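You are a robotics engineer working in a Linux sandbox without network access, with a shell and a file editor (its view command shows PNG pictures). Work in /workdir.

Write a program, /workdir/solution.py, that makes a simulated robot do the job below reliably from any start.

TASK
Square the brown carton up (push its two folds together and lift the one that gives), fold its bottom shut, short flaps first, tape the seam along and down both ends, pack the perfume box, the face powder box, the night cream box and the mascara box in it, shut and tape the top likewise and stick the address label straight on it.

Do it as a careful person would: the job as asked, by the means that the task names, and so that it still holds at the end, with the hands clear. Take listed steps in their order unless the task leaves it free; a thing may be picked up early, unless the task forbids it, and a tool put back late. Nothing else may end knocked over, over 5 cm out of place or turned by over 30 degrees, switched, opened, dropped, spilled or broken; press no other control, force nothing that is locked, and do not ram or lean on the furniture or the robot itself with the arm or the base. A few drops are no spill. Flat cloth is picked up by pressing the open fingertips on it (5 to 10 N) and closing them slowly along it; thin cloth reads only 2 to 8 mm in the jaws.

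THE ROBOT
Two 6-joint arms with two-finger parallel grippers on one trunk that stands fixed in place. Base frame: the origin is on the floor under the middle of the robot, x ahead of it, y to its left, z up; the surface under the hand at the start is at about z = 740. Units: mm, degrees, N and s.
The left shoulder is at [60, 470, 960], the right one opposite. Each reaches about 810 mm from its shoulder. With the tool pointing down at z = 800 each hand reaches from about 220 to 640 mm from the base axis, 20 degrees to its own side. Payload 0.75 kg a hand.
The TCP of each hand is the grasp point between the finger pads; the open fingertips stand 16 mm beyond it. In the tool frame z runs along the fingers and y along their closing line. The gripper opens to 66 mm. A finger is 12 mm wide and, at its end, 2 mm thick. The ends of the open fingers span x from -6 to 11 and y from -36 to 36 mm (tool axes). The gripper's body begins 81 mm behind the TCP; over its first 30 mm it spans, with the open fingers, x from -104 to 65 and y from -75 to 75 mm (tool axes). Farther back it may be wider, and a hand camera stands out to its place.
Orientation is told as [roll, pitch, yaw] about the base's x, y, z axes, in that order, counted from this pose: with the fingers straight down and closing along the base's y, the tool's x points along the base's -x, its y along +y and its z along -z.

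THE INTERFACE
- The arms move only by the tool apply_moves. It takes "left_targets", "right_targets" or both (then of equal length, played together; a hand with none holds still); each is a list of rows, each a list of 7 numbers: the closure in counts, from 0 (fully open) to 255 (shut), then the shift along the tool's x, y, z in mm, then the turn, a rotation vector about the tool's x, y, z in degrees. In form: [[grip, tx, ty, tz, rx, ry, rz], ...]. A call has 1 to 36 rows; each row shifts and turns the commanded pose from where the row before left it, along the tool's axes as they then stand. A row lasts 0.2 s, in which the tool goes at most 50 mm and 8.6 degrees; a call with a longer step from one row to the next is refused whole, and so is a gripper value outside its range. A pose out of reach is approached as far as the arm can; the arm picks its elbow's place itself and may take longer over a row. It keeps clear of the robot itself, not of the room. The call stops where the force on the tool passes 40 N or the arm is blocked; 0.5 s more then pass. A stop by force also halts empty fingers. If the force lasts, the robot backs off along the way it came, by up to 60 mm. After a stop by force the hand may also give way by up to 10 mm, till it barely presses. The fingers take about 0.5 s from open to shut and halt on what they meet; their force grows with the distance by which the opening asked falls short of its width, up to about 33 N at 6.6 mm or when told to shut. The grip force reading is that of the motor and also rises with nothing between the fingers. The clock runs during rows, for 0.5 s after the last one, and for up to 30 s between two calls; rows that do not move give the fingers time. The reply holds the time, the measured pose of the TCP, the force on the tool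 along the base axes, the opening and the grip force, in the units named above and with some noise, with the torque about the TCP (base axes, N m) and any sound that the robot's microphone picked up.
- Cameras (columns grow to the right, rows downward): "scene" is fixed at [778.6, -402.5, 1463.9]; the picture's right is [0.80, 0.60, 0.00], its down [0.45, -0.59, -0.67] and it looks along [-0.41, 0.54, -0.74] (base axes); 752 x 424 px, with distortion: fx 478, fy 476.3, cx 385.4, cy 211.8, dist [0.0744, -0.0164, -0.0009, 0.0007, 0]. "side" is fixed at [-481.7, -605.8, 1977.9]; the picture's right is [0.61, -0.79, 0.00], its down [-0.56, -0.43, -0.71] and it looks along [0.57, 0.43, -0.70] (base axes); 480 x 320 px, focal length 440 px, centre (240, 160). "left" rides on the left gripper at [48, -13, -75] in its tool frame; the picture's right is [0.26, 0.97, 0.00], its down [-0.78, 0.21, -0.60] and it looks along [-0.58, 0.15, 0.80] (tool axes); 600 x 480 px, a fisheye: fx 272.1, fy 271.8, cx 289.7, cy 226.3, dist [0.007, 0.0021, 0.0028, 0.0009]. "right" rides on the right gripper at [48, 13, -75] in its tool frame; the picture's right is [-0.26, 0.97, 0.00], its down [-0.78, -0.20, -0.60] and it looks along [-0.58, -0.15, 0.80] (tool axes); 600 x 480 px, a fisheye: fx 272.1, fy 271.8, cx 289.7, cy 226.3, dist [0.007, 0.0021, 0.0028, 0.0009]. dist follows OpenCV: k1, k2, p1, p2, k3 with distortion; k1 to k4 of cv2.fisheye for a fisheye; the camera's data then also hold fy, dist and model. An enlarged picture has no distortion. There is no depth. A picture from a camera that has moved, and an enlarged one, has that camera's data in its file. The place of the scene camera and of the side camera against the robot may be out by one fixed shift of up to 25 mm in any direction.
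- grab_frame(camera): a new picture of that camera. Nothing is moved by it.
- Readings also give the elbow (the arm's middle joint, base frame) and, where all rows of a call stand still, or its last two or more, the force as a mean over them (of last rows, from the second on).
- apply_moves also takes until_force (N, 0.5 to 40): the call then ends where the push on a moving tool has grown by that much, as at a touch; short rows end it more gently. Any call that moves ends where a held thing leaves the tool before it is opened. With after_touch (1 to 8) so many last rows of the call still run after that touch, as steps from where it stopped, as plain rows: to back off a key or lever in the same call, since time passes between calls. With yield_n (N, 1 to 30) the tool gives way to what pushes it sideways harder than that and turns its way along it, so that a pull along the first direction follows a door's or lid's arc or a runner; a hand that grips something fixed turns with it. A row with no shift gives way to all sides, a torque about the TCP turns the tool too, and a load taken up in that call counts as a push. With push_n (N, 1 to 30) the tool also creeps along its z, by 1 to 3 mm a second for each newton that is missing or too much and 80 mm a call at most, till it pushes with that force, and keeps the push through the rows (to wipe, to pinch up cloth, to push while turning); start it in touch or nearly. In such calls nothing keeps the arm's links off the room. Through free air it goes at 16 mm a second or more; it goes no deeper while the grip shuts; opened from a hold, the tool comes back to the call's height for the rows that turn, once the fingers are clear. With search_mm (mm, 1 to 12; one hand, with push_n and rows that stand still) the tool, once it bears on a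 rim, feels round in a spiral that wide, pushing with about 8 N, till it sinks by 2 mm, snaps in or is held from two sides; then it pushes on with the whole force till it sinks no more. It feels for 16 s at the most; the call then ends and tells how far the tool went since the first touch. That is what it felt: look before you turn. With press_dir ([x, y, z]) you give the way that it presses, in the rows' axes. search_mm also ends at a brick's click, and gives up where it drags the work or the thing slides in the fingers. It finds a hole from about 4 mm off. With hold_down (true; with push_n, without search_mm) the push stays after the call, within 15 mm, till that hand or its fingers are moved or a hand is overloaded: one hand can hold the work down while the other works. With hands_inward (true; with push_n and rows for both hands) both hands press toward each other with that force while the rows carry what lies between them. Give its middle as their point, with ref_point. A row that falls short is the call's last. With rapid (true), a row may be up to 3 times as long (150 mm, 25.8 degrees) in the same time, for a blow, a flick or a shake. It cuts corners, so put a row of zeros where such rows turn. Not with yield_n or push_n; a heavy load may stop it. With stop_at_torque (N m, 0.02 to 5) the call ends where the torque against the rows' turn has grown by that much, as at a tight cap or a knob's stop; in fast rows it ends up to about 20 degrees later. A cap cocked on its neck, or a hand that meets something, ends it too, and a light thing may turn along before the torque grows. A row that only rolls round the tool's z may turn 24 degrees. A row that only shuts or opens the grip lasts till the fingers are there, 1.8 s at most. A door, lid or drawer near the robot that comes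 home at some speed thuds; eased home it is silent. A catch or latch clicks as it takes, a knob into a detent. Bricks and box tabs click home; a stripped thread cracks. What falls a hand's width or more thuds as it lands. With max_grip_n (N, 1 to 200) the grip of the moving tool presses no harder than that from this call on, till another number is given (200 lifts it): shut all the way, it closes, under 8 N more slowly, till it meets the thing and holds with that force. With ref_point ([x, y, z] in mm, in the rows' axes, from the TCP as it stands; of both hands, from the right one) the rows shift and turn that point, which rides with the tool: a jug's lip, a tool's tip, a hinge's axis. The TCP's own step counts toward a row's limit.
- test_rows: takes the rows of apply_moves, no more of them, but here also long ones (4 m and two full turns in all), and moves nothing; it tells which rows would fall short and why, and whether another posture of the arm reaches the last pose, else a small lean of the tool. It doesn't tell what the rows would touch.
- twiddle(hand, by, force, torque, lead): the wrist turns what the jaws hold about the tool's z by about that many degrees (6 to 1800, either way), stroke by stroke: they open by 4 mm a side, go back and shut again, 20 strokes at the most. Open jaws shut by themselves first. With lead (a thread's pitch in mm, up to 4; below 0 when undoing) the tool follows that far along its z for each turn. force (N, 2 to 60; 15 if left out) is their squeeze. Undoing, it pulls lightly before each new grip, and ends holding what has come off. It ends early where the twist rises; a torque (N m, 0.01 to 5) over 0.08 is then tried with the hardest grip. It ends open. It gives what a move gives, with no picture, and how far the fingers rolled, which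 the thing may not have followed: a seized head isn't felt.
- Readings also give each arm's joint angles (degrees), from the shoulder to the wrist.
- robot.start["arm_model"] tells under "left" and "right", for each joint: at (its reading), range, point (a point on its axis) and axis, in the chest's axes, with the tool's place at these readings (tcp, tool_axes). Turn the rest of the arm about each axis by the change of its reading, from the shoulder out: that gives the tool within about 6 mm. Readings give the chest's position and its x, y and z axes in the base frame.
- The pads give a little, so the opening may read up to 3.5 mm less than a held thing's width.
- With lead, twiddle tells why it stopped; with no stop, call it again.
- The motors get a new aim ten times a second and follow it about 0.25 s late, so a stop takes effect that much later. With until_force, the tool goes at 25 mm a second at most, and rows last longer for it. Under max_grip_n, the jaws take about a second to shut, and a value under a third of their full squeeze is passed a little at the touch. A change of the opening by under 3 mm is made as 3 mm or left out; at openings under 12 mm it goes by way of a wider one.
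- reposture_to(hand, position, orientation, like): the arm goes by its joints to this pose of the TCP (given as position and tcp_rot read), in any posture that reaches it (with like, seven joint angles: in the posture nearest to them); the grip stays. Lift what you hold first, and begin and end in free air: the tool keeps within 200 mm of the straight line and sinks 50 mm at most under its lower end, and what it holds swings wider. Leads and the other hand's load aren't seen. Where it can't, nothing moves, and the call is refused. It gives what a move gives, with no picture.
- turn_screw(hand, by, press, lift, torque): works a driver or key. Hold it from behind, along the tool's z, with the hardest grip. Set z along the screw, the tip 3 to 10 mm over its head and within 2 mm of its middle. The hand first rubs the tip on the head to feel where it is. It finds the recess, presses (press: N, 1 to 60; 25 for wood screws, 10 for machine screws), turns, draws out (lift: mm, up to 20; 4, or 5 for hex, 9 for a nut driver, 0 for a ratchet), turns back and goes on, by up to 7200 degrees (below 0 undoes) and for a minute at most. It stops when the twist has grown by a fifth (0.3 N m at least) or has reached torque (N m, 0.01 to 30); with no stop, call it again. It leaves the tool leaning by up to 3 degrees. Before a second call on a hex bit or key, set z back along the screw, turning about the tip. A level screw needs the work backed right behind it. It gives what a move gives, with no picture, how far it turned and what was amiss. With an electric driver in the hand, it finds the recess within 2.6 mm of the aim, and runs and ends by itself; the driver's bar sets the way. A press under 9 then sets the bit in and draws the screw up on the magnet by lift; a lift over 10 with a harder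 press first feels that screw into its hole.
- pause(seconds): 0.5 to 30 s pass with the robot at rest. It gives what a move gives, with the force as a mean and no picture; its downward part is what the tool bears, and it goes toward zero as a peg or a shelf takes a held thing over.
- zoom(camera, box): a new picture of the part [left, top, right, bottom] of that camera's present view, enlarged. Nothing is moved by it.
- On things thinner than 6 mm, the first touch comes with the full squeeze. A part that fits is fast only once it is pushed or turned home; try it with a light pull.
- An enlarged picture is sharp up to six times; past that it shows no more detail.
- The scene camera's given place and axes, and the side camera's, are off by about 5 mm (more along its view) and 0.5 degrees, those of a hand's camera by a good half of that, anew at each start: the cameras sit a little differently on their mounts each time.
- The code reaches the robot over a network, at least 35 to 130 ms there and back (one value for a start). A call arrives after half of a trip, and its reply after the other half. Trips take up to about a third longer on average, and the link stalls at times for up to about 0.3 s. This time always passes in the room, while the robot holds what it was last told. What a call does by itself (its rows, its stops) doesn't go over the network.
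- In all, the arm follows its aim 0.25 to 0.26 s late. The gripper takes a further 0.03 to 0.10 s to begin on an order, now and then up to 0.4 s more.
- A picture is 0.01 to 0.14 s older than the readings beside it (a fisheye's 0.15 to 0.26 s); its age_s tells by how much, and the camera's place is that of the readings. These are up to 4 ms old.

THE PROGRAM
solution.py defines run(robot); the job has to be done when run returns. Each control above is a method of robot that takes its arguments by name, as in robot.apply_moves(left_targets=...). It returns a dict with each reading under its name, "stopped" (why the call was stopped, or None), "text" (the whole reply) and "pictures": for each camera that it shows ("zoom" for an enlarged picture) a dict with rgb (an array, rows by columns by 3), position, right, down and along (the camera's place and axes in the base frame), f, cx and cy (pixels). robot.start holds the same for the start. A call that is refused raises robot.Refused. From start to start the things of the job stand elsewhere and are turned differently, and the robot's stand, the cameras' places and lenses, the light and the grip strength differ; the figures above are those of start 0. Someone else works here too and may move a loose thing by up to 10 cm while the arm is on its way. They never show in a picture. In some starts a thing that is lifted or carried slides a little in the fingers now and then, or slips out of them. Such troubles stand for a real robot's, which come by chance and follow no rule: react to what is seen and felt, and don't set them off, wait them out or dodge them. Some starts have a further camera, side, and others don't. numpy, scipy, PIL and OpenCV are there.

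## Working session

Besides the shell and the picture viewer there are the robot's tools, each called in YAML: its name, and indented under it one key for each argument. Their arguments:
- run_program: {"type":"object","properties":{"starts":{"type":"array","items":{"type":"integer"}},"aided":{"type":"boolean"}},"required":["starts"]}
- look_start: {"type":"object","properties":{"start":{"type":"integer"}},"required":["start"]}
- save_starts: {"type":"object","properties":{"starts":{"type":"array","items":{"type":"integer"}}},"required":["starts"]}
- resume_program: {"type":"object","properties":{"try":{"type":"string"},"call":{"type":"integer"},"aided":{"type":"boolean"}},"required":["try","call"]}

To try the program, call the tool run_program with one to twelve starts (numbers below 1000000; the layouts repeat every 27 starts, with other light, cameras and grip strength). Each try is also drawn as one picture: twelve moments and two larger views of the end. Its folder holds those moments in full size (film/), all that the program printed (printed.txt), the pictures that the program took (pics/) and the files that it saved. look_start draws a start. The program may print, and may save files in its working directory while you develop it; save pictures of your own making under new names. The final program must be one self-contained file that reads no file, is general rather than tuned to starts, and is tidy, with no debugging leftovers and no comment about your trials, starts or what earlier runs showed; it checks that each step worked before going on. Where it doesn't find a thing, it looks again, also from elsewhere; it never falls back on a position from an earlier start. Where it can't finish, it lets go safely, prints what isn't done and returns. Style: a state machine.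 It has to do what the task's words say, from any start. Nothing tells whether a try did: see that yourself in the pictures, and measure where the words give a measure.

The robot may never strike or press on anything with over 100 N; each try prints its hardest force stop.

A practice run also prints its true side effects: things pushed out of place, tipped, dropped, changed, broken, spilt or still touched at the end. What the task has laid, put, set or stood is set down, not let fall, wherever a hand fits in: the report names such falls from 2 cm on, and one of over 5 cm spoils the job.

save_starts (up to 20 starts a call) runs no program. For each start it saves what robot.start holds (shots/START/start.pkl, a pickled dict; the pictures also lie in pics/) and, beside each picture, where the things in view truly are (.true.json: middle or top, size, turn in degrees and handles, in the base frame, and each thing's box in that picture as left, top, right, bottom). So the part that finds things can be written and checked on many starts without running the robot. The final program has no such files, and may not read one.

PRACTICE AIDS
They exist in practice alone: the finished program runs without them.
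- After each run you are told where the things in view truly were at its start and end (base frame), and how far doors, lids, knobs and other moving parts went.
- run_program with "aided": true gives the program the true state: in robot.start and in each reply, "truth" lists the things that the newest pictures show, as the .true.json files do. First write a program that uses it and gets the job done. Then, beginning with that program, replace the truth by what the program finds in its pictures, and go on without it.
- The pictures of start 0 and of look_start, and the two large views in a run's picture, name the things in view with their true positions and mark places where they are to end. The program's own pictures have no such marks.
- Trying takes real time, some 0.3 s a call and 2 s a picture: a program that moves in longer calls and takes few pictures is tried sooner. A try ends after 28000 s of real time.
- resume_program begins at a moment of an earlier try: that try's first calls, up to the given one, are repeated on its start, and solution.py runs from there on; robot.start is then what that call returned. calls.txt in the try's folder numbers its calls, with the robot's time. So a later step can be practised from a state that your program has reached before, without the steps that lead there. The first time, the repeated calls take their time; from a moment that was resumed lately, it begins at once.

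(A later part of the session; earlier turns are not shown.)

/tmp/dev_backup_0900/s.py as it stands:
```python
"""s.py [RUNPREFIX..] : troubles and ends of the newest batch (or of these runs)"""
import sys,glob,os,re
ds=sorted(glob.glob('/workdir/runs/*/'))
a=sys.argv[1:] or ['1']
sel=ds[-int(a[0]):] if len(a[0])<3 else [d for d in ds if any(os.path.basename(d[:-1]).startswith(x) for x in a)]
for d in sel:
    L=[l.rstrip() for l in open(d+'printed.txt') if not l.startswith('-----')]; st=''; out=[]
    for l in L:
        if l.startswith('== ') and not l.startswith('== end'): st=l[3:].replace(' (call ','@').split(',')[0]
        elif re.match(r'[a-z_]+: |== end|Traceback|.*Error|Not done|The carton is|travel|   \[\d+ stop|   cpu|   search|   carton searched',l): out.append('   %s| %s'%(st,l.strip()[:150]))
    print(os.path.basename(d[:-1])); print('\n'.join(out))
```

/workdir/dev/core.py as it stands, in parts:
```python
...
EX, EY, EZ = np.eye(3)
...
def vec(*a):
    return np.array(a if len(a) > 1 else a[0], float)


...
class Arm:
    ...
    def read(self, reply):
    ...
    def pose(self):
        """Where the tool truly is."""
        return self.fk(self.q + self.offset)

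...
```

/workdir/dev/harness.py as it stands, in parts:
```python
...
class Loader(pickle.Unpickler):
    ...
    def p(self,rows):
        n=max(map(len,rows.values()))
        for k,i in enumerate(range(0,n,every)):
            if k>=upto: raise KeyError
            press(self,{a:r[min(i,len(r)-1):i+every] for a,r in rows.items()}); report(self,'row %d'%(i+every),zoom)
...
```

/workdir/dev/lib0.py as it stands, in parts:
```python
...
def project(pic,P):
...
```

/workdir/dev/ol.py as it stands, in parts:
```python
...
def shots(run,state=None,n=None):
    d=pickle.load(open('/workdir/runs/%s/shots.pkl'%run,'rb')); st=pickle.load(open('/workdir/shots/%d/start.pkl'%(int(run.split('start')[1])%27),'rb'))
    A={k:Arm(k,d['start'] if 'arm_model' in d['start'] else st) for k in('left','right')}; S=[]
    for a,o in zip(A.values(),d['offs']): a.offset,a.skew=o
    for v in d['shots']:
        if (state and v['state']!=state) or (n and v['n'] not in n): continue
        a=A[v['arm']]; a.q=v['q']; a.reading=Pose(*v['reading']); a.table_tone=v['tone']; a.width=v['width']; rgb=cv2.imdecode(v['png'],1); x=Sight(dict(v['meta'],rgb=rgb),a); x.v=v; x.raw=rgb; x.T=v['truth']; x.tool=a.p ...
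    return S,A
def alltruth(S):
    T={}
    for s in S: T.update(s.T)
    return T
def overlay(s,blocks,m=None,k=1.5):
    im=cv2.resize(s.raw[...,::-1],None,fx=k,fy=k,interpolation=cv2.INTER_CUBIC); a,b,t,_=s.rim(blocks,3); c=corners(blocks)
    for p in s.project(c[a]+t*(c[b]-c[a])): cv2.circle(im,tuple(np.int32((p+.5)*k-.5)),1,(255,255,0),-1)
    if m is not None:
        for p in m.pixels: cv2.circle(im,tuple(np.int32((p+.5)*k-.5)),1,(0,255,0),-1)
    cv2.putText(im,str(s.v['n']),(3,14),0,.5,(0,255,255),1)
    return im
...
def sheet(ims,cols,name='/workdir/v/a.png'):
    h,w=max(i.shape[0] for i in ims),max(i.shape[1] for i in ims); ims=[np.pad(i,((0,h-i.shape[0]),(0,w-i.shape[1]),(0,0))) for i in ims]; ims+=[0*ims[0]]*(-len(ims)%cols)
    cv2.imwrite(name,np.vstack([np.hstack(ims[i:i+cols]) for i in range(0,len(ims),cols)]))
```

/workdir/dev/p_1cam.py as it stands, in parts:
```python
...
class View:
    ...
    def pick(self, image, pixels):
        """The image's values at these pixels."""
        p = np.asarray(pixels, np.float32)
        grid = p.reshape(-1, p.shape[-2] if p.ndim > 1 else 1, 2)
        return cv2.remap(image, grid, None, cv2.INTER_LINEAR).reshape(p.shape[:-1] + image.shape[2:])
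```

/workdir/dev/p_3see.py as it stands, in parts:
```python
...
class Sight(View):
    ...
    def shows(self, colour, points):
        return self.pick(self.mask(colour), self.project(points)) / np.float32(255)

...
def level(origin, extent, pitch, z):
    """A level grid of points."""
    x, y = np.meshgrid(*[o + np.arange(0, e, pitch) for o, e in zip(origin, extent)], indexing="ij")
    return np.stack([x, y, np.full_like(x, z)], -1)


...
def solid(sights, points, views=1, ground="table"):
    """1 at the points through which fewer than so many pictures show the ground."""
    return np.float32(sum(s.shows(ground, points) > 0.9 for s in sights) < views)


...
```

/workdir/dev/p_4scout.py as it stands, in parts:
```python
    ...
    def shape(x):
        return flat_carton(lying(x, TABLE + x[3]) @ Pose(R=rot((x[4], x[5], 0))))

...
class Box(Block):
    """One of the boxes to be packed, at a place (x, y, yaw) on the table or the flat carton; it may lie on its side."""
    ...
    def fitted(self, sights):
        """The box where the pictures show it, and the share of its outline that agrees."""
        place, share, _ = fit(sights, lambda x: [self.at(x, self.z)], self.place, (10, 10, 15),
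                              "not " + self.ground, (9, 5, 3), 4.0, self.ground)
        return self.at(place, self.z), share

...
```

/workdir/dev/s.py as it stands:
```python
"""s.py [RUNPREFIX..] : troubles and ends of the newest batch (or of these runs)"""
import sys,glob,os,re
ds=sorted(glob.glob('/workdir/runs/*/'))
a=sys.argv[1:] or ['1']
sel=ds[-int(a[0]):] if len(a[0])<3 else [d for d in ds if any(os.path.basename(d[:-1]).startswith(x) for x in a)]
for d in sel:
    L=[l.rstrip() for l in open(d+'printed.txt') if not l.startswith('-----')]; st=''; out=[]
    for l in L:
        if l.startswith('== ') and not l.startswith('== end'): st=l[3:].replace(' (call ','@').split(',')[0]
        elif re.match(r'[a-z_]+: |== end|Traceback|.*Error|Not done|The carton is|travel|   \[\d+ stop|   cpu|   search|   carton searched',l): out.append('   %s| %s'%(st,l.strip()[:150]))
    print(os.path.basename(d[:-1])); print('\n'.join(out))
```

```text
truly, at the start (base frame, mm): perfume box middle [350.0, 80.0, 757.0], turned 0.0 degrees; brown carton inside top [501.0, 188.0, 813.0], turned -102.0 degrees; face powder box middle [435.0, -183.0, 752.0], turned 112.0 degrees; night cream box middle [386.0, 364.0, 758.0], turned -80.0 degrees; mascara box middle [648.0, -278.0, 751.0], turned -37.0 degrees; address label middle [594.0, -160.0, 815.0], turned -76.0 degrees; hook rack sign middle [445.0, -575.0, 766.0], turned -90.0 degrees; notched bar middle [380.0, -575.0, 749.0], turned -90.0 degrees; saddle hook middle [456.0, -775.0, 771.0], turned -90.0 degrees; saddle hook middle [456.0, -820.0, 771.0], turned -90.0 degrees; brown carton left bottom flap middle [471.0, 225.0, 748.0], turned to 0.0 degrees (shut 90.0, open 0.0); brown carton front bottom flap middle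 [461.0, 197.0, 742.0], turned to 0.0 degrees (shut 90.0, open 0.0); hook holder middle [478.0, -820.0, 760.0], turned -90.0 degrees; brown carton left wall middle [547.0, 209.0, 748.0], turned to 2.0 degrees (shut 90.0, open 0.0); brown carton back bottom flap middle [431.0, 60.0, 751.0], turned to 0.0 degrees (shut 90.0, open 0.0); hook rack base middle [565.0, -575.0, 751.0], turned -90.0 degrees
truly, at the end (base frame, mm): brown carton middle [364.0, 170.0, 787.0], turned 20.0 degrees; address label middle [401.0, 67.0, 835.0], turned -70.0 degrees; purple sponge pack middle [405.0, -360.0, 785.0], turned -90.0 degrees; hook rack sign middle [445.0, -575.0, 766.0], turned -90.0 degrees; pink sponge pack middle [505.0, -360.0, 785.0], turned -90.0 degrees; notched bar middle [380.0, -575.0, 749.0], turned -90.0 degrees; red tape gun middle [567.0, 486.0, 769.0], turned 7.0 degrees; orange sponge pack middle [605.0, -360.0, 785.0], turned -90.0 degrees; hook rack base middle [565.0, -575.0, 751.0], turned -90.0 degrees; brown carton front top flap middle [376.0, 137.0, 833.0], turned to 90.1 degrees (shut 90.0, open 0.0)
truly, parts that move: brown carton left bottom flap turns from 90 (shut) to 0 (open) degrees: 0 at the start, 0 to 91 on the way, 89.7 at the end; brown carton front bottom flap turns from 90 (shut) to 0 (open) degrees: 0 at the start, -1.5 to 90.3 on the way, 90 at the end; brown carton left wall turns from 90 (shut) to 0 (open) degrees: 2 at the start, 2 to 135 on the way, 89.4 at the end; brown carton back bottom flap turns from 90 (shut) to 0 (open) degrees: 0 at the start, -1.5 to 90.3 on the way, 90 at the end; brown carton left top flap turns from 90 (shut) to 0 (open) degrees: 0 at the start, -2.3 to 103.6 on the way, 89.9 at the end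; brown carton front top flap turns from 90 (shut) to 0 (open) degrees: 0 at the start, -82.4 to 90.3 on the way, 90.1 at the end; brown carton back wall turns from 90 (shut) to 0 (open) degrees: 178 at the start, 45 to 178 on the way, 90.6 at the end; brown carton back top flap turns from 90 (shut) to 0 (open) degrees: 0 at the start, -83.4 to 90.3 on the way, 90.3 at the end
3. 49. 53. 13. 85. 60.] 172
== press_label (call 1196, 2025 s)
== check_label (call 1206, 2038 s)
   label on lid [ 0.1 -2.4 -0. ] 0.99
  L end w 6.0 ('in tool', array([ 79.2, 535.9, 284.1]), 'on carton', array([ -3.6, -33.9,  47.6]), 'yaw -89.6', 'tilt', 0, [60.0, 40.0, 0.0], [835.0, 835.0]) dev [-2. -0. -0.] [3.2 0.9 2.2]
== finish (call 1222, 2066 s)
== end at done (call 1223, 2068 s) 0 to do
-------------------------------------------------------------------------------------------------------------------------------------------------------------------------------------------------------------------------------------------------------------------------------------------------------------------------------------------------------------------------------------------------------------------------------------------------------------------------------------------------------------------------------------------------------------------------------------------------------------------------------------------------------------------------------------------------------------------------------------------------------------------------------------------------------------------------------------------------------------------------------------------------------------------------------------------------------------------------------------------------------------------------------------------------------------------------------------------------------------------------------------------------------------------------------------------------------------------------------------------------------------------------------------------------------------------------------------------------------------------------------------------------------------------------------------------------------------------------------------------------------------------------------------------------------------------------------------------------------------------------------------------------------------------------------------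-----------------------------------------------------------------------------------------------------------------------------------------------------------------------------------------------------------------------------------------------------------------------------------------------------------------------------------------------------------------------------------------------------------------------------------------------------------------------------------------------

start 101: the program ran to its end; ended at 2087 s after 1206 calls; force stops 0; side effects: none; picture: runs/124_start101/film.png
truly, at the start (base frame, mm): brown carton middle [413.0, 106.0, 742.0], turned -7.0 degrees; perfume box middle [332.0, 394.0, 757.0], turned -4.0 degrees; brown carton inside top [408.0, 67.0, 813.0], turned -7.0 degrees; face powder box middle [372.0, -184.0, 752.0], turned -70.0 degrees; night cream box middle [455.0, 392.0, 758.0], turned -159.0 degrees; mascara box middle [458.0, -109.0, 751.0], turned -78.0 degrees; address label middle [592.0, -181.0, 815.0], turned -87.0 degrees; brown carton left top flap middle [392.0, 186.0, 748.0], turned to 0.0 degrees (shut 90.0, open 0.0); brown carton front top flap middle [422.0, 187.0, 742.0], turned to 0.0 degrees (shut 90.0, open 0.0); brown carton left wall middle [383.0, 110.0, 748.0], turned to 2.0 degrees (shut 90.0, open 0.0); brown carton left bottom flap middle [374.0, 33.0, 748.0], turned to 0.0 degrees (shut 90.0, open 0.0); brown carton front bottom flap middle [403.0, 25.0, 742.0], turned to 0.0 degrees (shut 90.0, open 0.0); brown carton back top flap middle [561.0, 170.0, 751.0], turned to 0.0 degrees (shut 90.0, open 0.0); brown carton back wall middle [552.0, 90.0, 751.0], turned to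 178.0 degrees (shut 90.0, open 0.0); brown carton right top flap middle [591.0, 163.0, 744.0], turned to -0.0 degrees (shut 90.0, open 0.0); brown carton back bottom flap middle [542.0, 9.0, 751.0], turned to 0.0 degrees (shut 90.0, open 0.0)
truly, at the end (base frame, mm): brown carton middle [353.0, 135.0, 787.0], turned 21.0 degrees; brown carton inside top [379.0, 68.0, 748.0], turned 21.0 degrees; address label middle [389.0, 37.0, 835.0], turned -69.0 degrees; hook rack sign middle [395.0, -525.0, 766.0], turned -90.0 degrees; notched bar middle [330.0, -525.0, 749.0], turned -90.0 degrees; purple sponge pack middle [355.0, -310.0, 785.0], turned -90.0 degrees; pink sponge pack middle [455.0, -310.0, 785.0], turned -90.0 degrees; red tape gun middle [525.0, 545.0, 769.0], turned -12.0 degrees; hook rack base middle [515.0, -525.0, 751.0], turned -90.0 degrees; orange sponge pack middle [555.0, -310.0, 785.0], turned -90.0 degrees; saddle hook middle [406.0, -725.0, 771.0], turned -90.0 degrees
truly, parts that move: brown carton left top flap turns from 90 (shut) to 0 (open) degrees: 0 at the start, 0 to 98.1 on the way, 89.9 at the end; brown carton front top flap turns from 90 (shut) to 0 (open) degrees: 0 at the start, -84.8 to 90.3 on the way, 90.1 at the end; brown carton left wall turns from 90 (shut) to 0 (open) degrees: 2 at the start, 2 to 135 on the way, 89.8 at the end; brown carton left bottom flap turns from 90 (shut) to 0 (open) degrees: 0 at the start, 0 to 90.9 on the way, 89.7 at the end; brown carton front bottom flap turns from 90 (shut) to 0 (open) degrees: 0 at the start, -1.5 to 90.3 on the way, 90 at the end; brown carton back top flap turns from 90 (shut) to 0 (open) degrees: 0 at the start, -80.6 to 90.3 on the way, 90.3 at the end; brown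 carton back wall turns from 90 (shut) to 0 (open) degrees: 178 at the start, 45 to 178 on the way, 90.2 at the end; brown carton right top flap turns from 90 (shut) to 0 (open) degrees: -0 at the start, -0.2 to 92.5 on the way, 89.9 at the end

== press_label (call 1176, 2033 s)
== check_label (call 1189, 2048 s)
   route right 263
   label on lid [-3.5  2.4 -0.6] 0.99
  L end w 6.3 ('in tool', array([ 87.6, 502.7, 282.6]), 'on carton', array([  0.8, -34.3,  47.6]), 'yaw -90.0', 'tilt', 0, [60.0, 40.0, 0.0], [835.0, 835.0]) dev [-4.  3.  2.] [ 3.6 -0.1  2.5] snap
== finish (call 1205, 2086 s)
== end at done (call 1206, 2087 s) 0 to do
----------------------------------------------------------------------------------------------------------------------------------------------------------------------------------------------------------------------------------------------------------------------------------------------------------------------------------------------------------------------------------------------------------------------------------------------------------------------------------------------------------------------------------------------------------------------------------------------------------------------------------------------------------------------------------------------------------------------------------------------------------------------------------------------------------------------------------------------------------------------------------------------------------------------------------------------------------------------------------------------------------------------------------------------------------------------------------------------------------------------------------------------------------------------------------------------------------------------------------------------------------------------------------------------------------------------------------------------------------------------------------------------------------------------------------------------------------------------------------------------------------------------------------------------------------------------------------------------------------------------------------------------------------------------------------------------------------------------------------------------------------------------------------------------------------------------------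--------------------------------------------------------------------------------------------------------------------------------------------------------------------------------------------------------------------------------------------------------------------------------------------------------------------------------------------------------

start 102: the program ran to its end; ended at 309 s after 178 calls; force stops 0; side effects: none; picture: runs/124_start102/film.png
truly, at the start (base frame, mm): brown carton middle [478.0, 153.0, 742.0], turned -107.0 degrees; perfume box middle [391.0, 385.0, 757.0], turned 95.0 degrees; brown carton inside top [440.0, 165.0, 813.0], turned -107.0 degrees; face powder box middle [528.0, -144.0, 752.0], turned -176.0 degrees; night cream box middle [612.0, 296.0, 758.0], turned 13.0 degrees; mascara box middle [480.0, -269.0, 751.0], turned 157.0 degrees; address label middle [587.0, -147.0, 815.0], turned -101.0 degrees; brown carton left bottom flap middle [413.0, 205.0, 748.0], turned to 0.0 degrees (shut 90.0, open 0.0); brown carton front bottom flap middle [400.0, 177.0, 742.0], turned to 0.0 degrees (shut 90.0, open 0.0); brown carton left wall middle [487.0, 182.0, 748.0], turned to 2.0 degrees (shut 90.0, open 0.0); brown carton back bottom flap middle [360.0, 43.0, 751.0], turned to 0.0 degrees (shut 90.0, open 0.0); brown carton back wall middle [438.0, 19.0, 751.0], turned to 178.0 degrees (shut 90.0, open 0.0); brown carton back top flap middle [515.0, -4.0, 751.0], turned to 0.0 degrees (shut 90.0, open 0.0); brown carton left top flap middle [561.0, 160.0, 748.0], turned to 0.0 degrees (shut 90.0, open 0.0); brown carton front top flap middle [556.0, 130.0, 742.0], turned to 0.0 degrees (shut 90.0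, open 0.0); purple sponge pack middle [405.0, -360.0, 785.0], turned -90.0 degrees
truly, at the end (base frame, mm): brown carton middle [478.0, 153.0, 742.0], turned -107.0 degrees; perfume box middle [391.0, 385.0, 757.0], turned 95.0 degrees; brown carton inside top [440.0, 165.0, 813.0], turned -107.0 degrees; face powder box middle [376.0, 564.0, 752.0], turned 18.0 degrees; night cream box middle [377.0, 475.0, 758.0], turned 0.0 degrees; mascara box middle [480.0, -269.0, 751.0], turned 157.0 degrees; address label middle [587.0, -147.0, 815.0], turned -101.0 degrees; purple sponge pack middle [405.0, -360.0, 785.0], turned -90.0 degrees; hook rack sign middle [445.0, -575.0, 766.0], turned -90.0 degrees; notched bar middle [380.0, -575.0, 749.0], turned -90.0 degrees; pink sponge pack middle [505.0, -360.0, 785.0], turned -90.0 degrees; hook rack base middle [565.0, -575.0, 751.0], turned -90.0 degrees; orange sponge pack middle [605.0, -360.0, 785.0], turned -90.0 degrees; red tape gun middle [623.0, 443.0, 769.0], turned -1.0 degrees
truly, parts that move: brown carton left bottom flap turns from 90 (shut) to 0 (open) degrees: 0 at the start, 0 to 0 on the way, 0 at the end; brown carton front bottom flap turns from 90 (shut) to 0 (open) degrees: 0 at the start, 0 to 0 on the way, -0 at the end; brown carton left wall turns from 90 (shut) to 0 (open) degrees: 2 at the start, 2 to 2 on the way, 2 at the end; brown carton back bottom flap turns from 90 (shut) to 0 (open) degrees: 0 at the start, 0 to 0 on the way, 0 at the end; brown carton back wall turns from 90 (shut) to 0 (open) degrees: 178 at the start, 178 to 178 on the way, 178 at the end; brown carton back top flap turns from 90 (shut) to 0 (open) degrees: 0 at the start, 0 to 0 on the way, 0 at the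 end; brown carton left top flap turns from 90 (shut) to 0 (open) degrees: 0 at the start, 0 to 0 on the way, 0 at the end; brown carton front top flap turns from 90 (shut) to 0 (open) degrees: 0 at the start, 0 to 0 on the way, -0 at the end
0], 3.0, self.size[:2])[0], self.z)
  File "solution.py", line 1065, in at
    return Box(self.name, place, z, self.tipped)
  File "solution.py", line 1057, in __init__
    self.foot, self.ground = lying(place, z), "table" if z == TABLE else "card"
  File "solution.py", line 860, in lying
    return Pose((x[0], x[1], z), rot(x[2] * EZ))
TypeError: 'NoneType' object is not subscriptable
 call 178
------------------------------------------------------------------------------------------------------------------------------------------------------------------------------------------------------------------------------------------------------------------------------------------------------------------------------------------------------------------------------------------------------------------------------------------------------------------------------------------------------------------------------------------------------------------------------------------------------------------------------------------------------------------------------------------------------------------------------------------------------------------------------------------------------------------------------------------------------------------------------------------------------------------------------------------------------------------------------------------------------------------------------------------------------------------------------------------------------------------------------------------------------------------------------------------------------------------------------------------------------------------------------------------------------------------------------------------------------------------------------------------------------------------------------------------------------------------------------------------------------------------------------------------------------------------------------------------------------------------------------------------------------------------------------------------------------------------------------------------------------------------------------------------------------------------------------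------------------------------------------------------------------------------------------------------------------------------------------------------------------------------------------------------------------------------------------------------------------------------------------------------------------------------------------------------

start 103: the program ran to its end; ended at 1944 s after 1171 calls; force stops 0; side effects: none; picture: runs/124_start103/film.png
truly, at the start (base frame, mm): perfume box middle [343.0, 409.0, 757.0], turned -82.0 degrees; brown carton inside top [465.0, 205.0, 813.0], turned -90.0 degrees; face powder box middle [443.0, -122.0, 752.0], turned -146.0 degrees; night cream box middle [466.0, 399.0, 758.0], turned -39.0 degrees; mascara box middle [336.0, -88.0, 751.0], turned 108.0 degrees; address label middle [542.0, -140.0, 815.0], turned -110.0 degrees; brown carton back bottom flap middle [422.0, 66.0, 751.0], turned to 0.0 degrees (shut 90.0, open 0.0); brown carton right bottom flap middle [426.0, 35.0, 744.0], turned to -0.0 degrees (shut 90.0, open 0.0); brown carton right wall middle [503.0, 35.0, 744.0], turned to 2.0 degrees (shut 90.0, open 0.0); brown carton back wall middle [504.0, 65.0, 751.0], turned to 178.0 degrees (shut 90.0, open 0.0); brown carton front bottom flap middle [423.0, 205.0, 742.0], turned to 0.0 degrees (shut 90.0, open 0.0); brown carton left bottom flap middle [427.0, 236.0, 748.0], turned to 0.0 degrees (shut 90.0, open 0.0); brown carton left wall middle [505.0, 235.0, 748.0], turned to 2.0 degrees (shut 90.0, open 0.0); brown carton right top flap middle [581.0, 34.0, 744.0], turned to -0.0 degrees (shut 90.0, open 0.0); purple sponge pack middle [355.0, -310.0, 785.0], turned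 -90.0 degrees; brown carton back top flap middle [585.0, 64.0, 751.0], turned to 0.0 degrees (shut 90.0, open 0.0)
truly, at the end (base frame, mm): brown carton middle [365.0, 170.0, 787.0], turned 23.0 degrees; address label middle [408.0, 69.0, 835.0], turned -66.0 degrees; hook rack sign middle [395.0, -525.0, 766.0], turned -90.0 degrees; red tape gun middle [447.0, 540.0, 769.0], turned 7.0 degrees; notched bar middle [330.0, -525.0, 749.0], turned -90.0 degrees; purple sponge pack middle [355.0, -310.0, 785.0], turned -90.0 degrees; pink sponge pack middle [455.0, -310.0, 785.0], turned -90.0 degrees; hook rack base middle [515.0, -525.0, 751.0], turned -90.0 degrees; orange sponge pack middle [555.0, -310.0, 785.0], turned -90.0 degrees; brown carton front top flap middle [379.0, 137.0, 833.0], turned to 90.2 degrees (shut 90.0, open 0.0); saddle hook middle [406.0, -725.0, 771.0], turned -90.0 degrees
truly, parts that move: brown carton back bottom flap turns from 90 (shut) to 0 (open) degrees: 0 at the start, -1.8 to 90.3 on the way, 90 at the end; brown carton right bottom flap turns from 90 (shut) to 0 (open) degrees: -0 at the start, -0.1 to 102.4 on the way, 89.7 at the end; brown carton right wall turns from 90 (shut) to 0 (open) degrees: 2 at the start, 2 to 135 on the way, 89.4 at the end; brown carton back wall turns from 90 (shut) to 0 (open) degrees: 178 at the start, 45 to 178 on the way, 90.6 at the end; brown carton front bottom flap turns from 90 (shut) to 0 (open) degrees: 0 at the start, -1.5 to 90.3 on the way, 90 at the end; brown carton left bottom flap turns from 90 (shut) to 0 (open) degrees: 0 at the start, 0 to 90.5 on the way, 89.7 at the end; brown carton left wall turns from 90 (shut) to 0 (open) degrees: 2 at the start, 2 to 135 on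 the way, 89.4 at the end; brown carton right top flap turns from 90 (shut) to 0 (open) degrees: -0 at the start, -1.8 to 91.8 on the way, 89.9 at the end
63.] 169
== press_label (call 1141, 1895 s)
== check_label (call 1153, 1908 s)
   route right 176
   label on lid [-0.7 -3.   0.8] 0.99
  L end w 6.1 ('in tool', array([ 78. , 538.4, 289.5]), 'on carton', array([ -2.4, -32.3,  47.6]), 'yaw -89.3', 'tilt', 0, [60.0, 40.0, 0.0], [835.0, 835.0]) dev [2. 0. 6.] [ 0.2 -0.3 -2.4]
== finish (call 1170, 1942 s)
== end at done (call 1171, 1944 s) 0 to do
----------------------------------------------------------------------------------------------------------------------------------------------------------------------------------------------------------------------------------------------------------------------------------------------------------------------------------------------------------------------------------------------------------------------------------------------------------------------------------------------------------------------------------------------------------------------------------------------------------------------------------------------------------------------------------------------------------------------------------------------------------------------------------------------------------------------------------------------------------------------------------------------------------------------------------------------------------------------------------------------------------------------------------------------------------------------------------------------------------------------------------------------------------------------------------------------------------------------------------------------------------------------------------------------------------------------------------------------------------------------------------------------------------------------------------------------------------------------------------------------------------------------------------------------------------------------------------------------------------------------------------------------------------------------------------------------------------------------------------------------------------------------------------------------------------------------------------------------------------------------------------------------------------------------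--------------------------------------------------------------------------------------------------------------------------------------------------------------------------------------------------------------------------------------------------------------

start 117: the program ran to its end; ended at 1950 s after 1164 calls; force stops 0; side effects: none; picture: runs/124_start117/film.png
truly, at the start (base frame, mm): brown carton middle [411.0, 205.0, 742.0], turned -35.0 degrees; perfume box middle [349.0, 381.0, 757.0], turned -120.0 degrees; brown carton inside top [389.0, 172.0, 813.0], turned -35.0 degrees; face powder box middle [407.0, 5.0, 752.0], turned 70.0 degrees; night cream box middle [607.0, 294.0, 758.0], turned 169.0 degrees; mascara box middle [313.0, -43.0, 751.0], turned -38.0 degrees; address label middle [517.0, -129.0, 815.0], turned -53.0 degrees; brown carton back bottom flap middle [480.0, 58.0, 751.0], turned to 0.0 degrees (shut 90.0, open 0.0); label feeder middle [567.0, -91.0, 777.0], turned -53.0 degrees; brown carton left top flap middle [430.0, 286.0, 748.0], turned to 0.0 degrees (shut 90.0, open 0.0); brown carton front bottom flap middle [365.0, 138.0, 742.0], turned to 0.0 degrees (shut 90.0, open 0.0); brown carton left bottom flap middle [342.0, 158.0, 748.0], turned to 0.0 degrees (shut 90.0, open 0.0); purple sponge pack middle [355.0, -310.0, 785.0], turned -90.0 degrees; brown carton front top flap middle [457.0, 272.0, 742.0], turned to 0.0 degrees (shut 90.0, open 0.0); brown carton left wall middle [386.0, 222.0, 748.0], turned to 2.0 degrees (shut 90.0, open 0.0); red tape gun middle [563.0, 508.0, 769.0], turned 1.0 degrees
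truly, at the end (base frame, mm): brown carton middle [344.0, 167.0, 787.0], turned 22.0 degrees; address label middle [385.0, 67.0, 835.0], turned -67.0 degrees; hook rack sign middle [395.0, -525.0, 766.0], turned -90.0 degrees; notched bar middle [330.0, -525.0, 749.0], turned -90.0 degrees; purple sponge pack middle [355.0, -310.0, 785.0], turned -90.0 degrees; pink sponge pack middle [455.0, -310.0, 785.0], turned -90.0 degrees; hook rack base middle [515.0, -525.0, 751.0], turned -90.0 degrees; orange sponge pack middle [555.0, -310.0, 785.0], turned -90.0 degrees; red tape gun middle [569.0, 510.0, 769.0], turned 4.0 degrees; saddle hook middle [406.0, -725.0, 771.0], turned -90.0 degrees
truly, parts that move: brown carton back bottom flap turns from 90 (shut) to 0 (open) degrees: 0 at the start, -1.5 to 90.4 on the way, 90 at the end; brown carton left top flap turns from 90 (shut) to 0 (open) degrees: 0 at the start, 0 to 97 on the way, 89.9 at the end; brown carton front bottom flap turns from 90 (shut) to 0 (open) degrees: 0 at the start, -1.5 to 90.3 on the way, 90 at the end; brown carton left bottom flap turns from 90 (shut) to 0 (open) degrees: 0 at the start, 0 to 93.1 on the way, 89.7 at the end; brown carton front top flap turns from 90 (shut) to 0 (open) degrees: 0 at the start, -84.7 to 90.3 on the way, 90.1 at the end; brown carton left wall turns from 90 (shut) to 0 (open) degrees: 2 at the start, 2 to 135 on the way, 89.2 at the end; brown carton back wall turns from 90 (shut) to 0 (open) degrees: 178 at the start, 45 to 178 on the way, 90.8 at the end; brown carton back top flap turns from 90 (shut) to 0 (open) degrees: 0 at the start, -81.6 to 90.3 on the way, 90.3 at the end
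. 59. 14. 81. 63.] 136
== press_label (call 1135, 1904 s)
== check_label (call 1146, 1917 s)
   label on lid [-0.3 -0.8  0.5] 0.99
  L end w 6.0 ('in tool', array([ 92.4, 531.1, 279.3]), 'on carton', array([ -1.6, -30. ,  47.6]), 'yaw -88.3', 'tilt', 0, [60.0, 40.0, 0.0], [835.0, 835.0]) dev [-2.  4. -0.] [3.2 0.5 1.7] snap
== finish (call 1163, 1949 s)
== end at done (call 1164, 1950 s) 0 to do
---------------------------------------------------------------------------------------------------------------------------------------------------------------------------------------------------------------------------------------------------------------------------------------------------------------------------------------------------------------------------------------------------------------------------------------------------------------------------------------------------------------------------------------------------------------------------------------------------------------------------------------------------------------------------------------------------------------------------------------------------------------------------------------------------------------------------------------------------------------------------------------------------------------------------------------------------------------------------------------------------------------------------------------------------------------------------------------------------------------------------------------------------------------------------------------------------------------------------------------------------------------------------------------------------------------------------------------------------------------------------------------------------------------------------------------------------------------------------------------------------------------------------------------------------------------------------------------------------------------------------------------------------------------------------------------------------------------------------------------------------------------------------------------------------------------------------------------------------------------------------------------------------------------------------------------------------------------------------------------------------------------------------------------------------------------------------------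---------------------------------------------------------------------------------------------------

start 121: the program ran to its end; ended at 2042 s after 1213 calls; force stops 0; side effects: none; picture: runs/124_start121/film.png
truly, at the start (base frame, mm): perfume box middle [347.0, 381.0, 757.0], turned -4.0 degrees; brown carton inside top [369.0, 215.0, 813.0], turned -90.0 degrees; face powder box middle [319.0, -127.0, 752.0], turned -170.0 degrees; night cream box middle [465.0, 373.0, 758.0], turned 146.0 degrees; mascara box middle [415.0, -170.0, 751.0], turned -28.0 degrees; address label middle [494.0, -138.0, 815.0], turned -62.0 degrees; brown carton back bottom flap middle [328.0, 75.0, 751.0], turned to 0.0 degrees (shut 90.0, open 0.0); brown carton right bottom flap middle [332.0, 45.0, 744.0], turned to -0.0 degrees (shut 90.0, open 0.0); brown carton left bottom flap middle [331.0, 245.0, 748.0], turned to 0.0 degrees (shut 90.0, open 0.0); brown carton right wall middle [410.0, 45.0, 744.0], turned to 2.0 degrees (shut 90.0, open 0.0); brown carton back wall middle [410.0, 75.0, 751.0], turned to 178.0 degrees (shut 90.0, open 0.0); brown carton left wall middle [409.0, 245.0, 748.0], turned to 2.0 degrees (shut 90.0, open 0.0); brown carton front bottom flap middle [328.0, 215.0, 742.0], turned to 0.0 degrees (shut 90.0, open 0.0); brown carton left top flap middle [486.0, 246.0, 748.0], turned to 0.0 degrees (shut 90.0, open 0.0); brown carton right top flap middle [487.0, 45.0, 744.0], turned to -0.0 degrees (shut 90.0, open 0.0); brown carton back top flap middle [491.0, 76.0, 751.0], turned to 0.0 degrees (shut 90.0, open 0.0)
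truly, at the end (base frame, mm): brown carton middle [346.0, 143.0, 787.0], turned 20.0 degrees; address label middle [382.0, 41.0, 835.0], turned -69.0 degrees; hook rack sign middle [395.0, -525.0, 766.0], turned -90.0 degrees; notched bar middle [330.0, -525.0, 749.0], turned -90.0 degrees; red tape gun middle [485.0, 502.0, 769.0], turned 4.0 degrees; purple sponge pack middle [355.0, -310.0, 785.0], turned -90.0 degrees; pink sponge pack middle [455.0, -310.0, 785.0], turned -90.0 degrees; hook rack base middle [515.0, -525.0, 751.0], turned -90.0 degrees; orange sponge pack middle [555.0, -310.0, 785.0], turned -90.0 degrees; saddle hook middle [406.0, -725.0, 771.0], turned -90.0 degrees
truly, parts that move: brown carton back bottom flap turns from 90 (shut) to 0 (open) degrees: 0 at the start, -1.4 to 90.3 on the way, 90 at the end; brown carton right bottom flap turns from 90 (shut) to 0 (open) degrees: -0 at the start, -0.2 to 98.7 on the way, 89.7 at the end; brown carton left bottom flap turns from 90 (shut) to 0 (open) degrees: 0 at the start, 0 to 92.4 on the way, 89.7 at the end; brown carton right wall turns from 90 (shut) to 0 (open) degrees: 2 at the start, 2 to 135 on the way, 89.6 at the end; brown carton back wall turns from 90 (shut) to 0 (open) degrees: 178 at the start, 45 to 178 on the way, 90.4 at the end; brown carton left wall turns from 90 (shut) to 0 (open) degrees: 2 at the start, 2 to 135 on the way, 89.6 at the end; brown carton front bottom flap turns from 90 (shut) to 0 (open) degrees: 0 at the start, -1.5 to 90.3 on the way, 90 at the end; brown carton left top flap turns from 90 (shut) to 0 (open) degrees: 0 at the start, -0.7 to 97.2 on the way, 89.9 at the end
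. 52. 14. 84. 64.] 125
== press_label (call 1185, 1992 s)
== check_label (call 1194, 2004 s)
   label on lid [-1.8 -0.5  0.3] 0.99
  L end w 6.4 ('in tool', array([ 93.6, 510.3, 280.9]), 'on carton', array([ -4.7, -35.3,  47.6]), 'yaw -89.3', 'tilt', 0, [60.0, 40.0, 0.0], [835.0, 835.0]) dev [-2.  1.  4.] [1.9 0.  0.2] snap
== finish (call 1212, 2041 s)
== end at done (call 1213, 2042 s) 0 to do
---------------------------------------------------------------------------------------------------------------------------------------------------------------------------------------------------------------------------------------------------------------------------------------------------------------------------------------------------------------------------------------------------------------------------------------------------------------------------------------------------------------------------------------------------------------------------------------------------------------------------------------------------------------------------------------------------------------------------------------------------------------------------------------------------------------------------------------------------------------------------------------------------------------------------------------------------------------------------------------------------------------------------------------------------------------------------------------------------------------------------------------------------------------------------------------------------------------------------------------------------------------------------------------------------------------------------------------------------------------------------------------------------------------------------------------------------------------------------------------------------------------------------------------------------------------------------------------------------------------------------------------------------------------------------------------------------------------------------------------------------------------------------------------------------------------------------------------------------------------------------------------------------------------------------------------------------------------------------------------------------------------------------------------------------------------------------------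---------------------------------------------------------------------------------------------------
```

```bash
cd /workdir; python3 dev/s.py 124 | cut -c1-200
```

```text
124_start100
   find_things@85| cpu 15
   clear@86| [96 stop: stopped in row 4 (left hand): the held thing left the tool; the comman]
   clear@86| clear: stopped in row 4 (left hand): the held thing left the tool; the commanded pose is now the measured one
   search_box@102| search perfume box [354.  75.  90.] 0.91 [353.  75.  96.] 0.74 [362.  75.  77.] 0.91 [362.  75.  77.] 0.78
   search_box@184| search mascara box [ 632. -244.   10.] 0.90 [ 632. -244.    9.] 0.86 [ 579. -446.   -5.] 0.62 [ 631. -243.   57.] 0.50
   finish@1222| == end at done (call 1223, 2068 s) 0 to do
124_start101
   find_things@85| cpu 18
   finish@1205| == end at done (call 1206, 2087 s) 0 to do
124_start102
   clear@109| clear: the right arm has no posture for its way
   search_box@114| search mascara box [ 733. -173.   80.] 0.85 [ 736. -150.   80.] 0.88 [0. 0. 0.] 0.00 [0. 0. 0.] 0.00
   clear@158| clear: the right arm has no posture for its way
   search_box@163| search mascara box [858. -75.   2.] 0.82 [853. -76.   2.] 0.82 [694. -71.  29.] 0.25 [0. 0. 0.] 0.00
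   clear@174| clear: the right arm has no posture for its way
   search_box@178| TypeError: 'NoneType' object is not subscriptable
124_start103
   find_things@85| cpu 18
   finish@1170| == end at done (call 1171, 1944 s) 0 to do
124_start117
   find_things@85| cpu 21
   shut_lid@891| travel right the right arm is not where it was sent [ 33.8  47.6  62.9  53.5  -1.  -77.9] [ 32.7  47.5  62.6  74.    0.5 -95.8]
   finish@1163| == end at done (call 1164, 1950 s) 0 to do
124_start121
   find_things@87| cpu 22
   pack@617| [642 stop: stopped in row 4 (left hand): the held thing left the tool; the comman]
   pack@617| pack: stopped in row 4 (left hand): the held thing left the tool; the commanded pose is now the measured one
   search_box@648| search perfume box [348. 385.  85.] 0.83 [347. 385.  80.] 0.65
   pack@747| pack: the mascara box is not in the left hand
   search_box@762| search mascara box [460. 643.  23.] 0.76 [460. 643.  25.] 0.80
   pack@775| [785 stop: stopped in row 4 (left hand): the held thing left the tool; the comman]
   pack@775| pack: stopped in row 4 (left hand): the held thing left the tool; the commanded pose is now the measured one
   search_box@792| search mascara box [466. 645.  21.] 0.81 [466. 646.  21.] 0.88
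   finish@1212| == end at done (call 1213, 2042 s) 0 to do
124_start97
   finish@1194| == end at done (call 1195, 1930 s) 0 to do
124_start98
   clear@88| clear: the perfume box is not in the left hand
   search_box@103| search perfume box [490. 221.  76.] 0.69 [473. 249. -12.] 0.65 [470. 257. -19.] 0.90 [478. 242.  89.] 0.54
   clear@134| clear: the perfume box is not in the left hand
   search_box@148| search perfume box [504. 228. 160.] 0.95 [503. 231. 172.] 0.60 [504. 234. 153.] 0.62 [511. 238. 160.] 0.59
   finish@1261| == end at done (call 1262, 2137 s) 0 to do
```

```bash
cd /workdir; cut -c1-200 runs/124_start102/printed.txt | head -60 | grep -v "enter\|best\|drag way"; ls -la runs/124_start102/*.pkl; ls runs/124_start102/pics | wc -l
```

```text
== survey (call 0, 0 s)
flat [460.1  93.5 -16.2] 0.8589743589743589
== find_things (call 88, 155 s)
tape gun [528.9 436.3  -0.7] 0.69
label [ 590.5 -136.4  169.1] 0.55
perfume box [389.5 390.9   6.8] 0.87
night cream box [611.4 304.5  13.6] 0.78
face powder box [ 531.5 -135.9    5. ] 0.66
mascara box [789.7 -92.2 160.7] 0.63
== clear (call 89, 171 s)
   box night cream box [-0.6  1.6 -0.6] 0.96
== clear (call 109, 199 s)
   room -140.38898613400534 gains [  69.   65.   61.   58.   37.   30.  -36.  -45.  -63.  -82.  -99. -106.]
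clear: the right arm has no posture for its way
  T  [0. 0. 0.] hd 0.0 up 1.00 
== back_off (call 113, 203 s)
== search_box (call 114, 204 s)
   search mascara box [ 733. -173.   80.] 0.85 [ 736. -150.   80.] 0.88 [0. 0. 0.] 0.00 [0. 0. 0.] 0.00
== clear (call 122, 222 s)
   box face powder box [ 0.5 -1.6 -0.2] 0.96
== clear (call 138, 245 s)
   box face powder box [ 4.  -7.  -0.6] 0.93
== clear (call 158, 282 s)
   room -86.37869940283389 gains [ 63.  57.  57.  56.  42.  34. -10. -34. -44. -46. -55. -79.]
clear: the right arm has no posture for its way
  T  [0. 0. 0.] hd 0.0 up 1.00 
== back_off (call 162, 287 s)
== search_box (call 163, 288 s)
   search mascara box [858. -75.   2.] 0.82 [853. -76.   2.] 0.82 [694. -71.  29.] 0.25 [0. 0. 0.] 0.00
== clear (call 174, 306 s)
   room -157.78120465117775 gains [  18.   15.   15.   15.  -10.  -22.  -25.  -31.  -76.  -96. -126. -160.]
clear: the right arm has no posture for its way
  T  [0. 0. 0.] hd 0.0 up 1.00 
== back_off (call 177, 308 s)
== search_box (call 178, 309 s)
numpy/_core/fromnumeric.py:3860: RuntimeWarning: Mean of empty slice.
  return _methods._mean(a, axis=axis, dtype=dtype,
numpy/_core/_methods.py:144: RuntimeWarning: invalid value encountered in scalar divide
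  ret = ret.dtype.type(ret / rcount)
  finds = [Box(name, z=z, tipped=tipped).found(sights, taken, area) for z, taken in levels for tipped in (False, True)]
  File "solution.py", line 1082, in found
    guess = self.at(scan(np.float32(score), area[0], 3.0, self.size[:2])[0], self.z)
  File "solution.py", line 1065, in at
    return Box(self.name, place, z, self.tipped)
  File "solution.py", line 1057, in __init__
    self.foot, self.ground = lying(place, z), "table" if z == TABLE else "card"
  File "solution.py", line 860, in lying
    return Pose((x[0], x[1], z), rot(x[2] * EZ))
-rw-r--r-- 1 agent agent 13592794 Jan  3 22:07 runs/124_start102/shots.pkl
86
```

```bash
cd /workdir; cat > /tmp/b.py <<'EOF'
exec(open('/workdir/dev/ol.py').read())
S,A=shots('124_start102','survey')
T=alltruth(S); t=T['mascara box']; print(t['centre'],t['yaw'],t['size'])
b=Box('mascara box',(483,-260,67)); f,sh=b.fitted(S); print(f.place,sh)
ims=[]
for s in S:
    u,v=s.project(f.pose.p)
    if 30<u<570 and 30<v<450:
        P=f.foot@level((-35,-8),(70,16),3.,22)
        print(s.v['n'],s.arm.name,'grey %.2f dark %.2f'%(s.shows('grey',P).mean(),s.shows('dark',P).mean()),np.round(np.median(s.pick(s.tone,s.project(P)).reshape(-1,3),0)*100),round(np.linalg.norm(s.pose.p-f.pose.p)))
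        im=overlay(s,[f],k=2); u,v=int(u*2),int(v*2); ims.append(im[max(v-90,0):v+90,max(u-100,0):u+100])
area=vec(380,-400),vec(520,1070); points=level(*area,3.,b.pose.p[2])
votes=np.mean([s.shows('grey',points) for s in S],0); body,above=(solid(S,p) for p in (points,points+43*EZ))
im=np.uint8(np.stack([body,body*(1-above),body*(1-above)*np.minimum(2*votes,1)],-1)*255)[::-1,::-1]
sheet(ims[-12:],6); a=cv2.imread('/workdir/v/a.png'); im=cv2.resize(im,(a.shape[1],int(a.shape[1]*im.shape[0]/im.shape[1]))); cv2.imwrite('/workdir/v/a.png',np.vstack([a,im]))
EOF
python3 /tmp/b.py
```

```text
[480.0, -269.0, 751.0] 157.0 [24.0, 85.0, 22.0]
[ 483.1 -260.8   66.8] 0.5077262693156733
14 left grey 0.43 dark 0.00 [ 29. -10. -16.] 912
20 left grey 1.00 dark 1.00 [  34.   -3. -157.] 555
30 left grey 0.97 dark 0.00 [ 38.  -3. -14.] 588
33 left grey 0.53 dark 0.00 [ 40.  -9. -25.] 574
36 left grey 1.00 dark 0.24 [ 39.  -3. -47.] 481
39 left grey 0.91 dark 0.11 [ 40.  -5. -43.] 509
51 right grey 1.00 dark 0.43 [ 35.  -3. -53.] 381
54 right grey 1.00 dark 0.10 [ 29.  -3. -29.] 336
57 right grey 1.00 dark 0.47 [ 35.  -3. -58.] 379
60 right grey 1.00 dark 1.00 [  36.   -2. -126.] 340
63 right grey 1.00 dark 0.92 [  39.   -2. -154.] 341
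81 right grey 0.97 dark 0.64 [  39.   -2. -172.] 462
86 right grey 1.00 dark 0.99 [  26.   -2. -115.] 459
```

View /workdir/v/a.png

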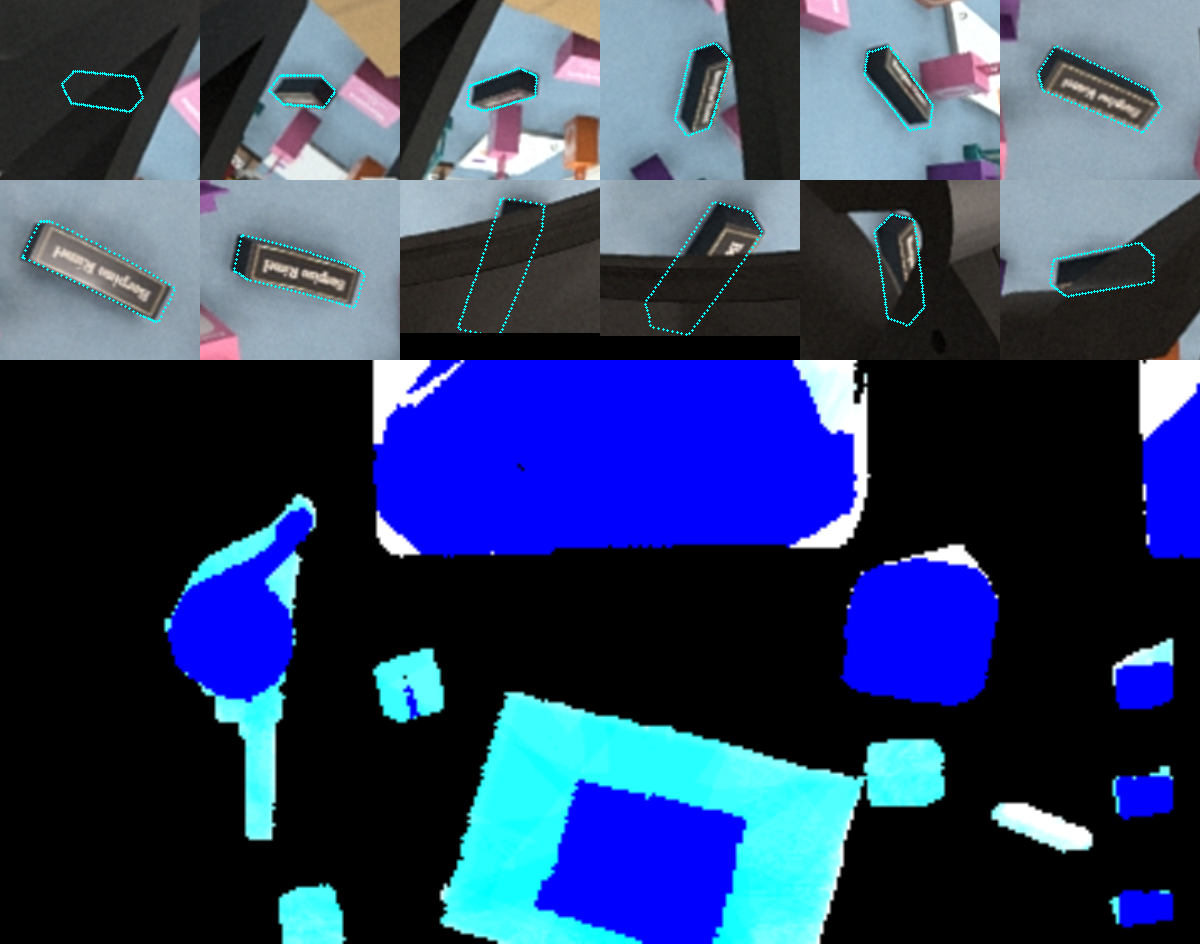

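```bash
cd /workdir; ls; ls dev; wc -l dev/core.py dev/p_*.py; cat dev/mk.sh; cat dev/std.txt
```

```text
__pycache__
dev
pics
runs
shots
solution.py
start0
v
c2.py
cal1.py
cal2.py
cal3.py
calib.py
core.py
core_old.py
cv.py
dbg.py
ed.py
exp1.txt
geo.py
harness.py
last.sh
layouts.py
lib0.py
m.py
mj.sh
mk.sh
mock.py
mockjob.py
off.py
offjob.py
ol.py
ov.py
p_1cam.py
p_2room.py
p_3see.py
p_4scout.py
p_5ways.py
p_5yplan.py
p_6job.py
pack1.py
plans.py
pr.sh
rp.sh
s.py
sl.sh
snap.py
st.sh
std.txt
stubs.py
study1.py
sv.py
t.py
zs.sh
   425 dev/core.py
    62 dev/p_1cam.py
   196 dev/p_2room.py
   243 dev/p_3see.py
   283 dev/p_4scout.py
   304 dev/p_5ways.py
   182 dev/p_5yplan.py
   946 dev/p_6job.py
  2641 total
#!/bin/bash
# mk.sh < experiment : builds solution.py from the parts, the harness and stdin
cd /workdir; cat dev/core.py $(ls dev/p_*.py 2>/dev/null) dev/harness.py - > solution.py; python3 -m py_compile solution.py
def before(j): j.troubles.clear()
def after(j):
    global END
    if j.troubles.total()>3: END=j.state
    if j.state=='back_off': tell()
```

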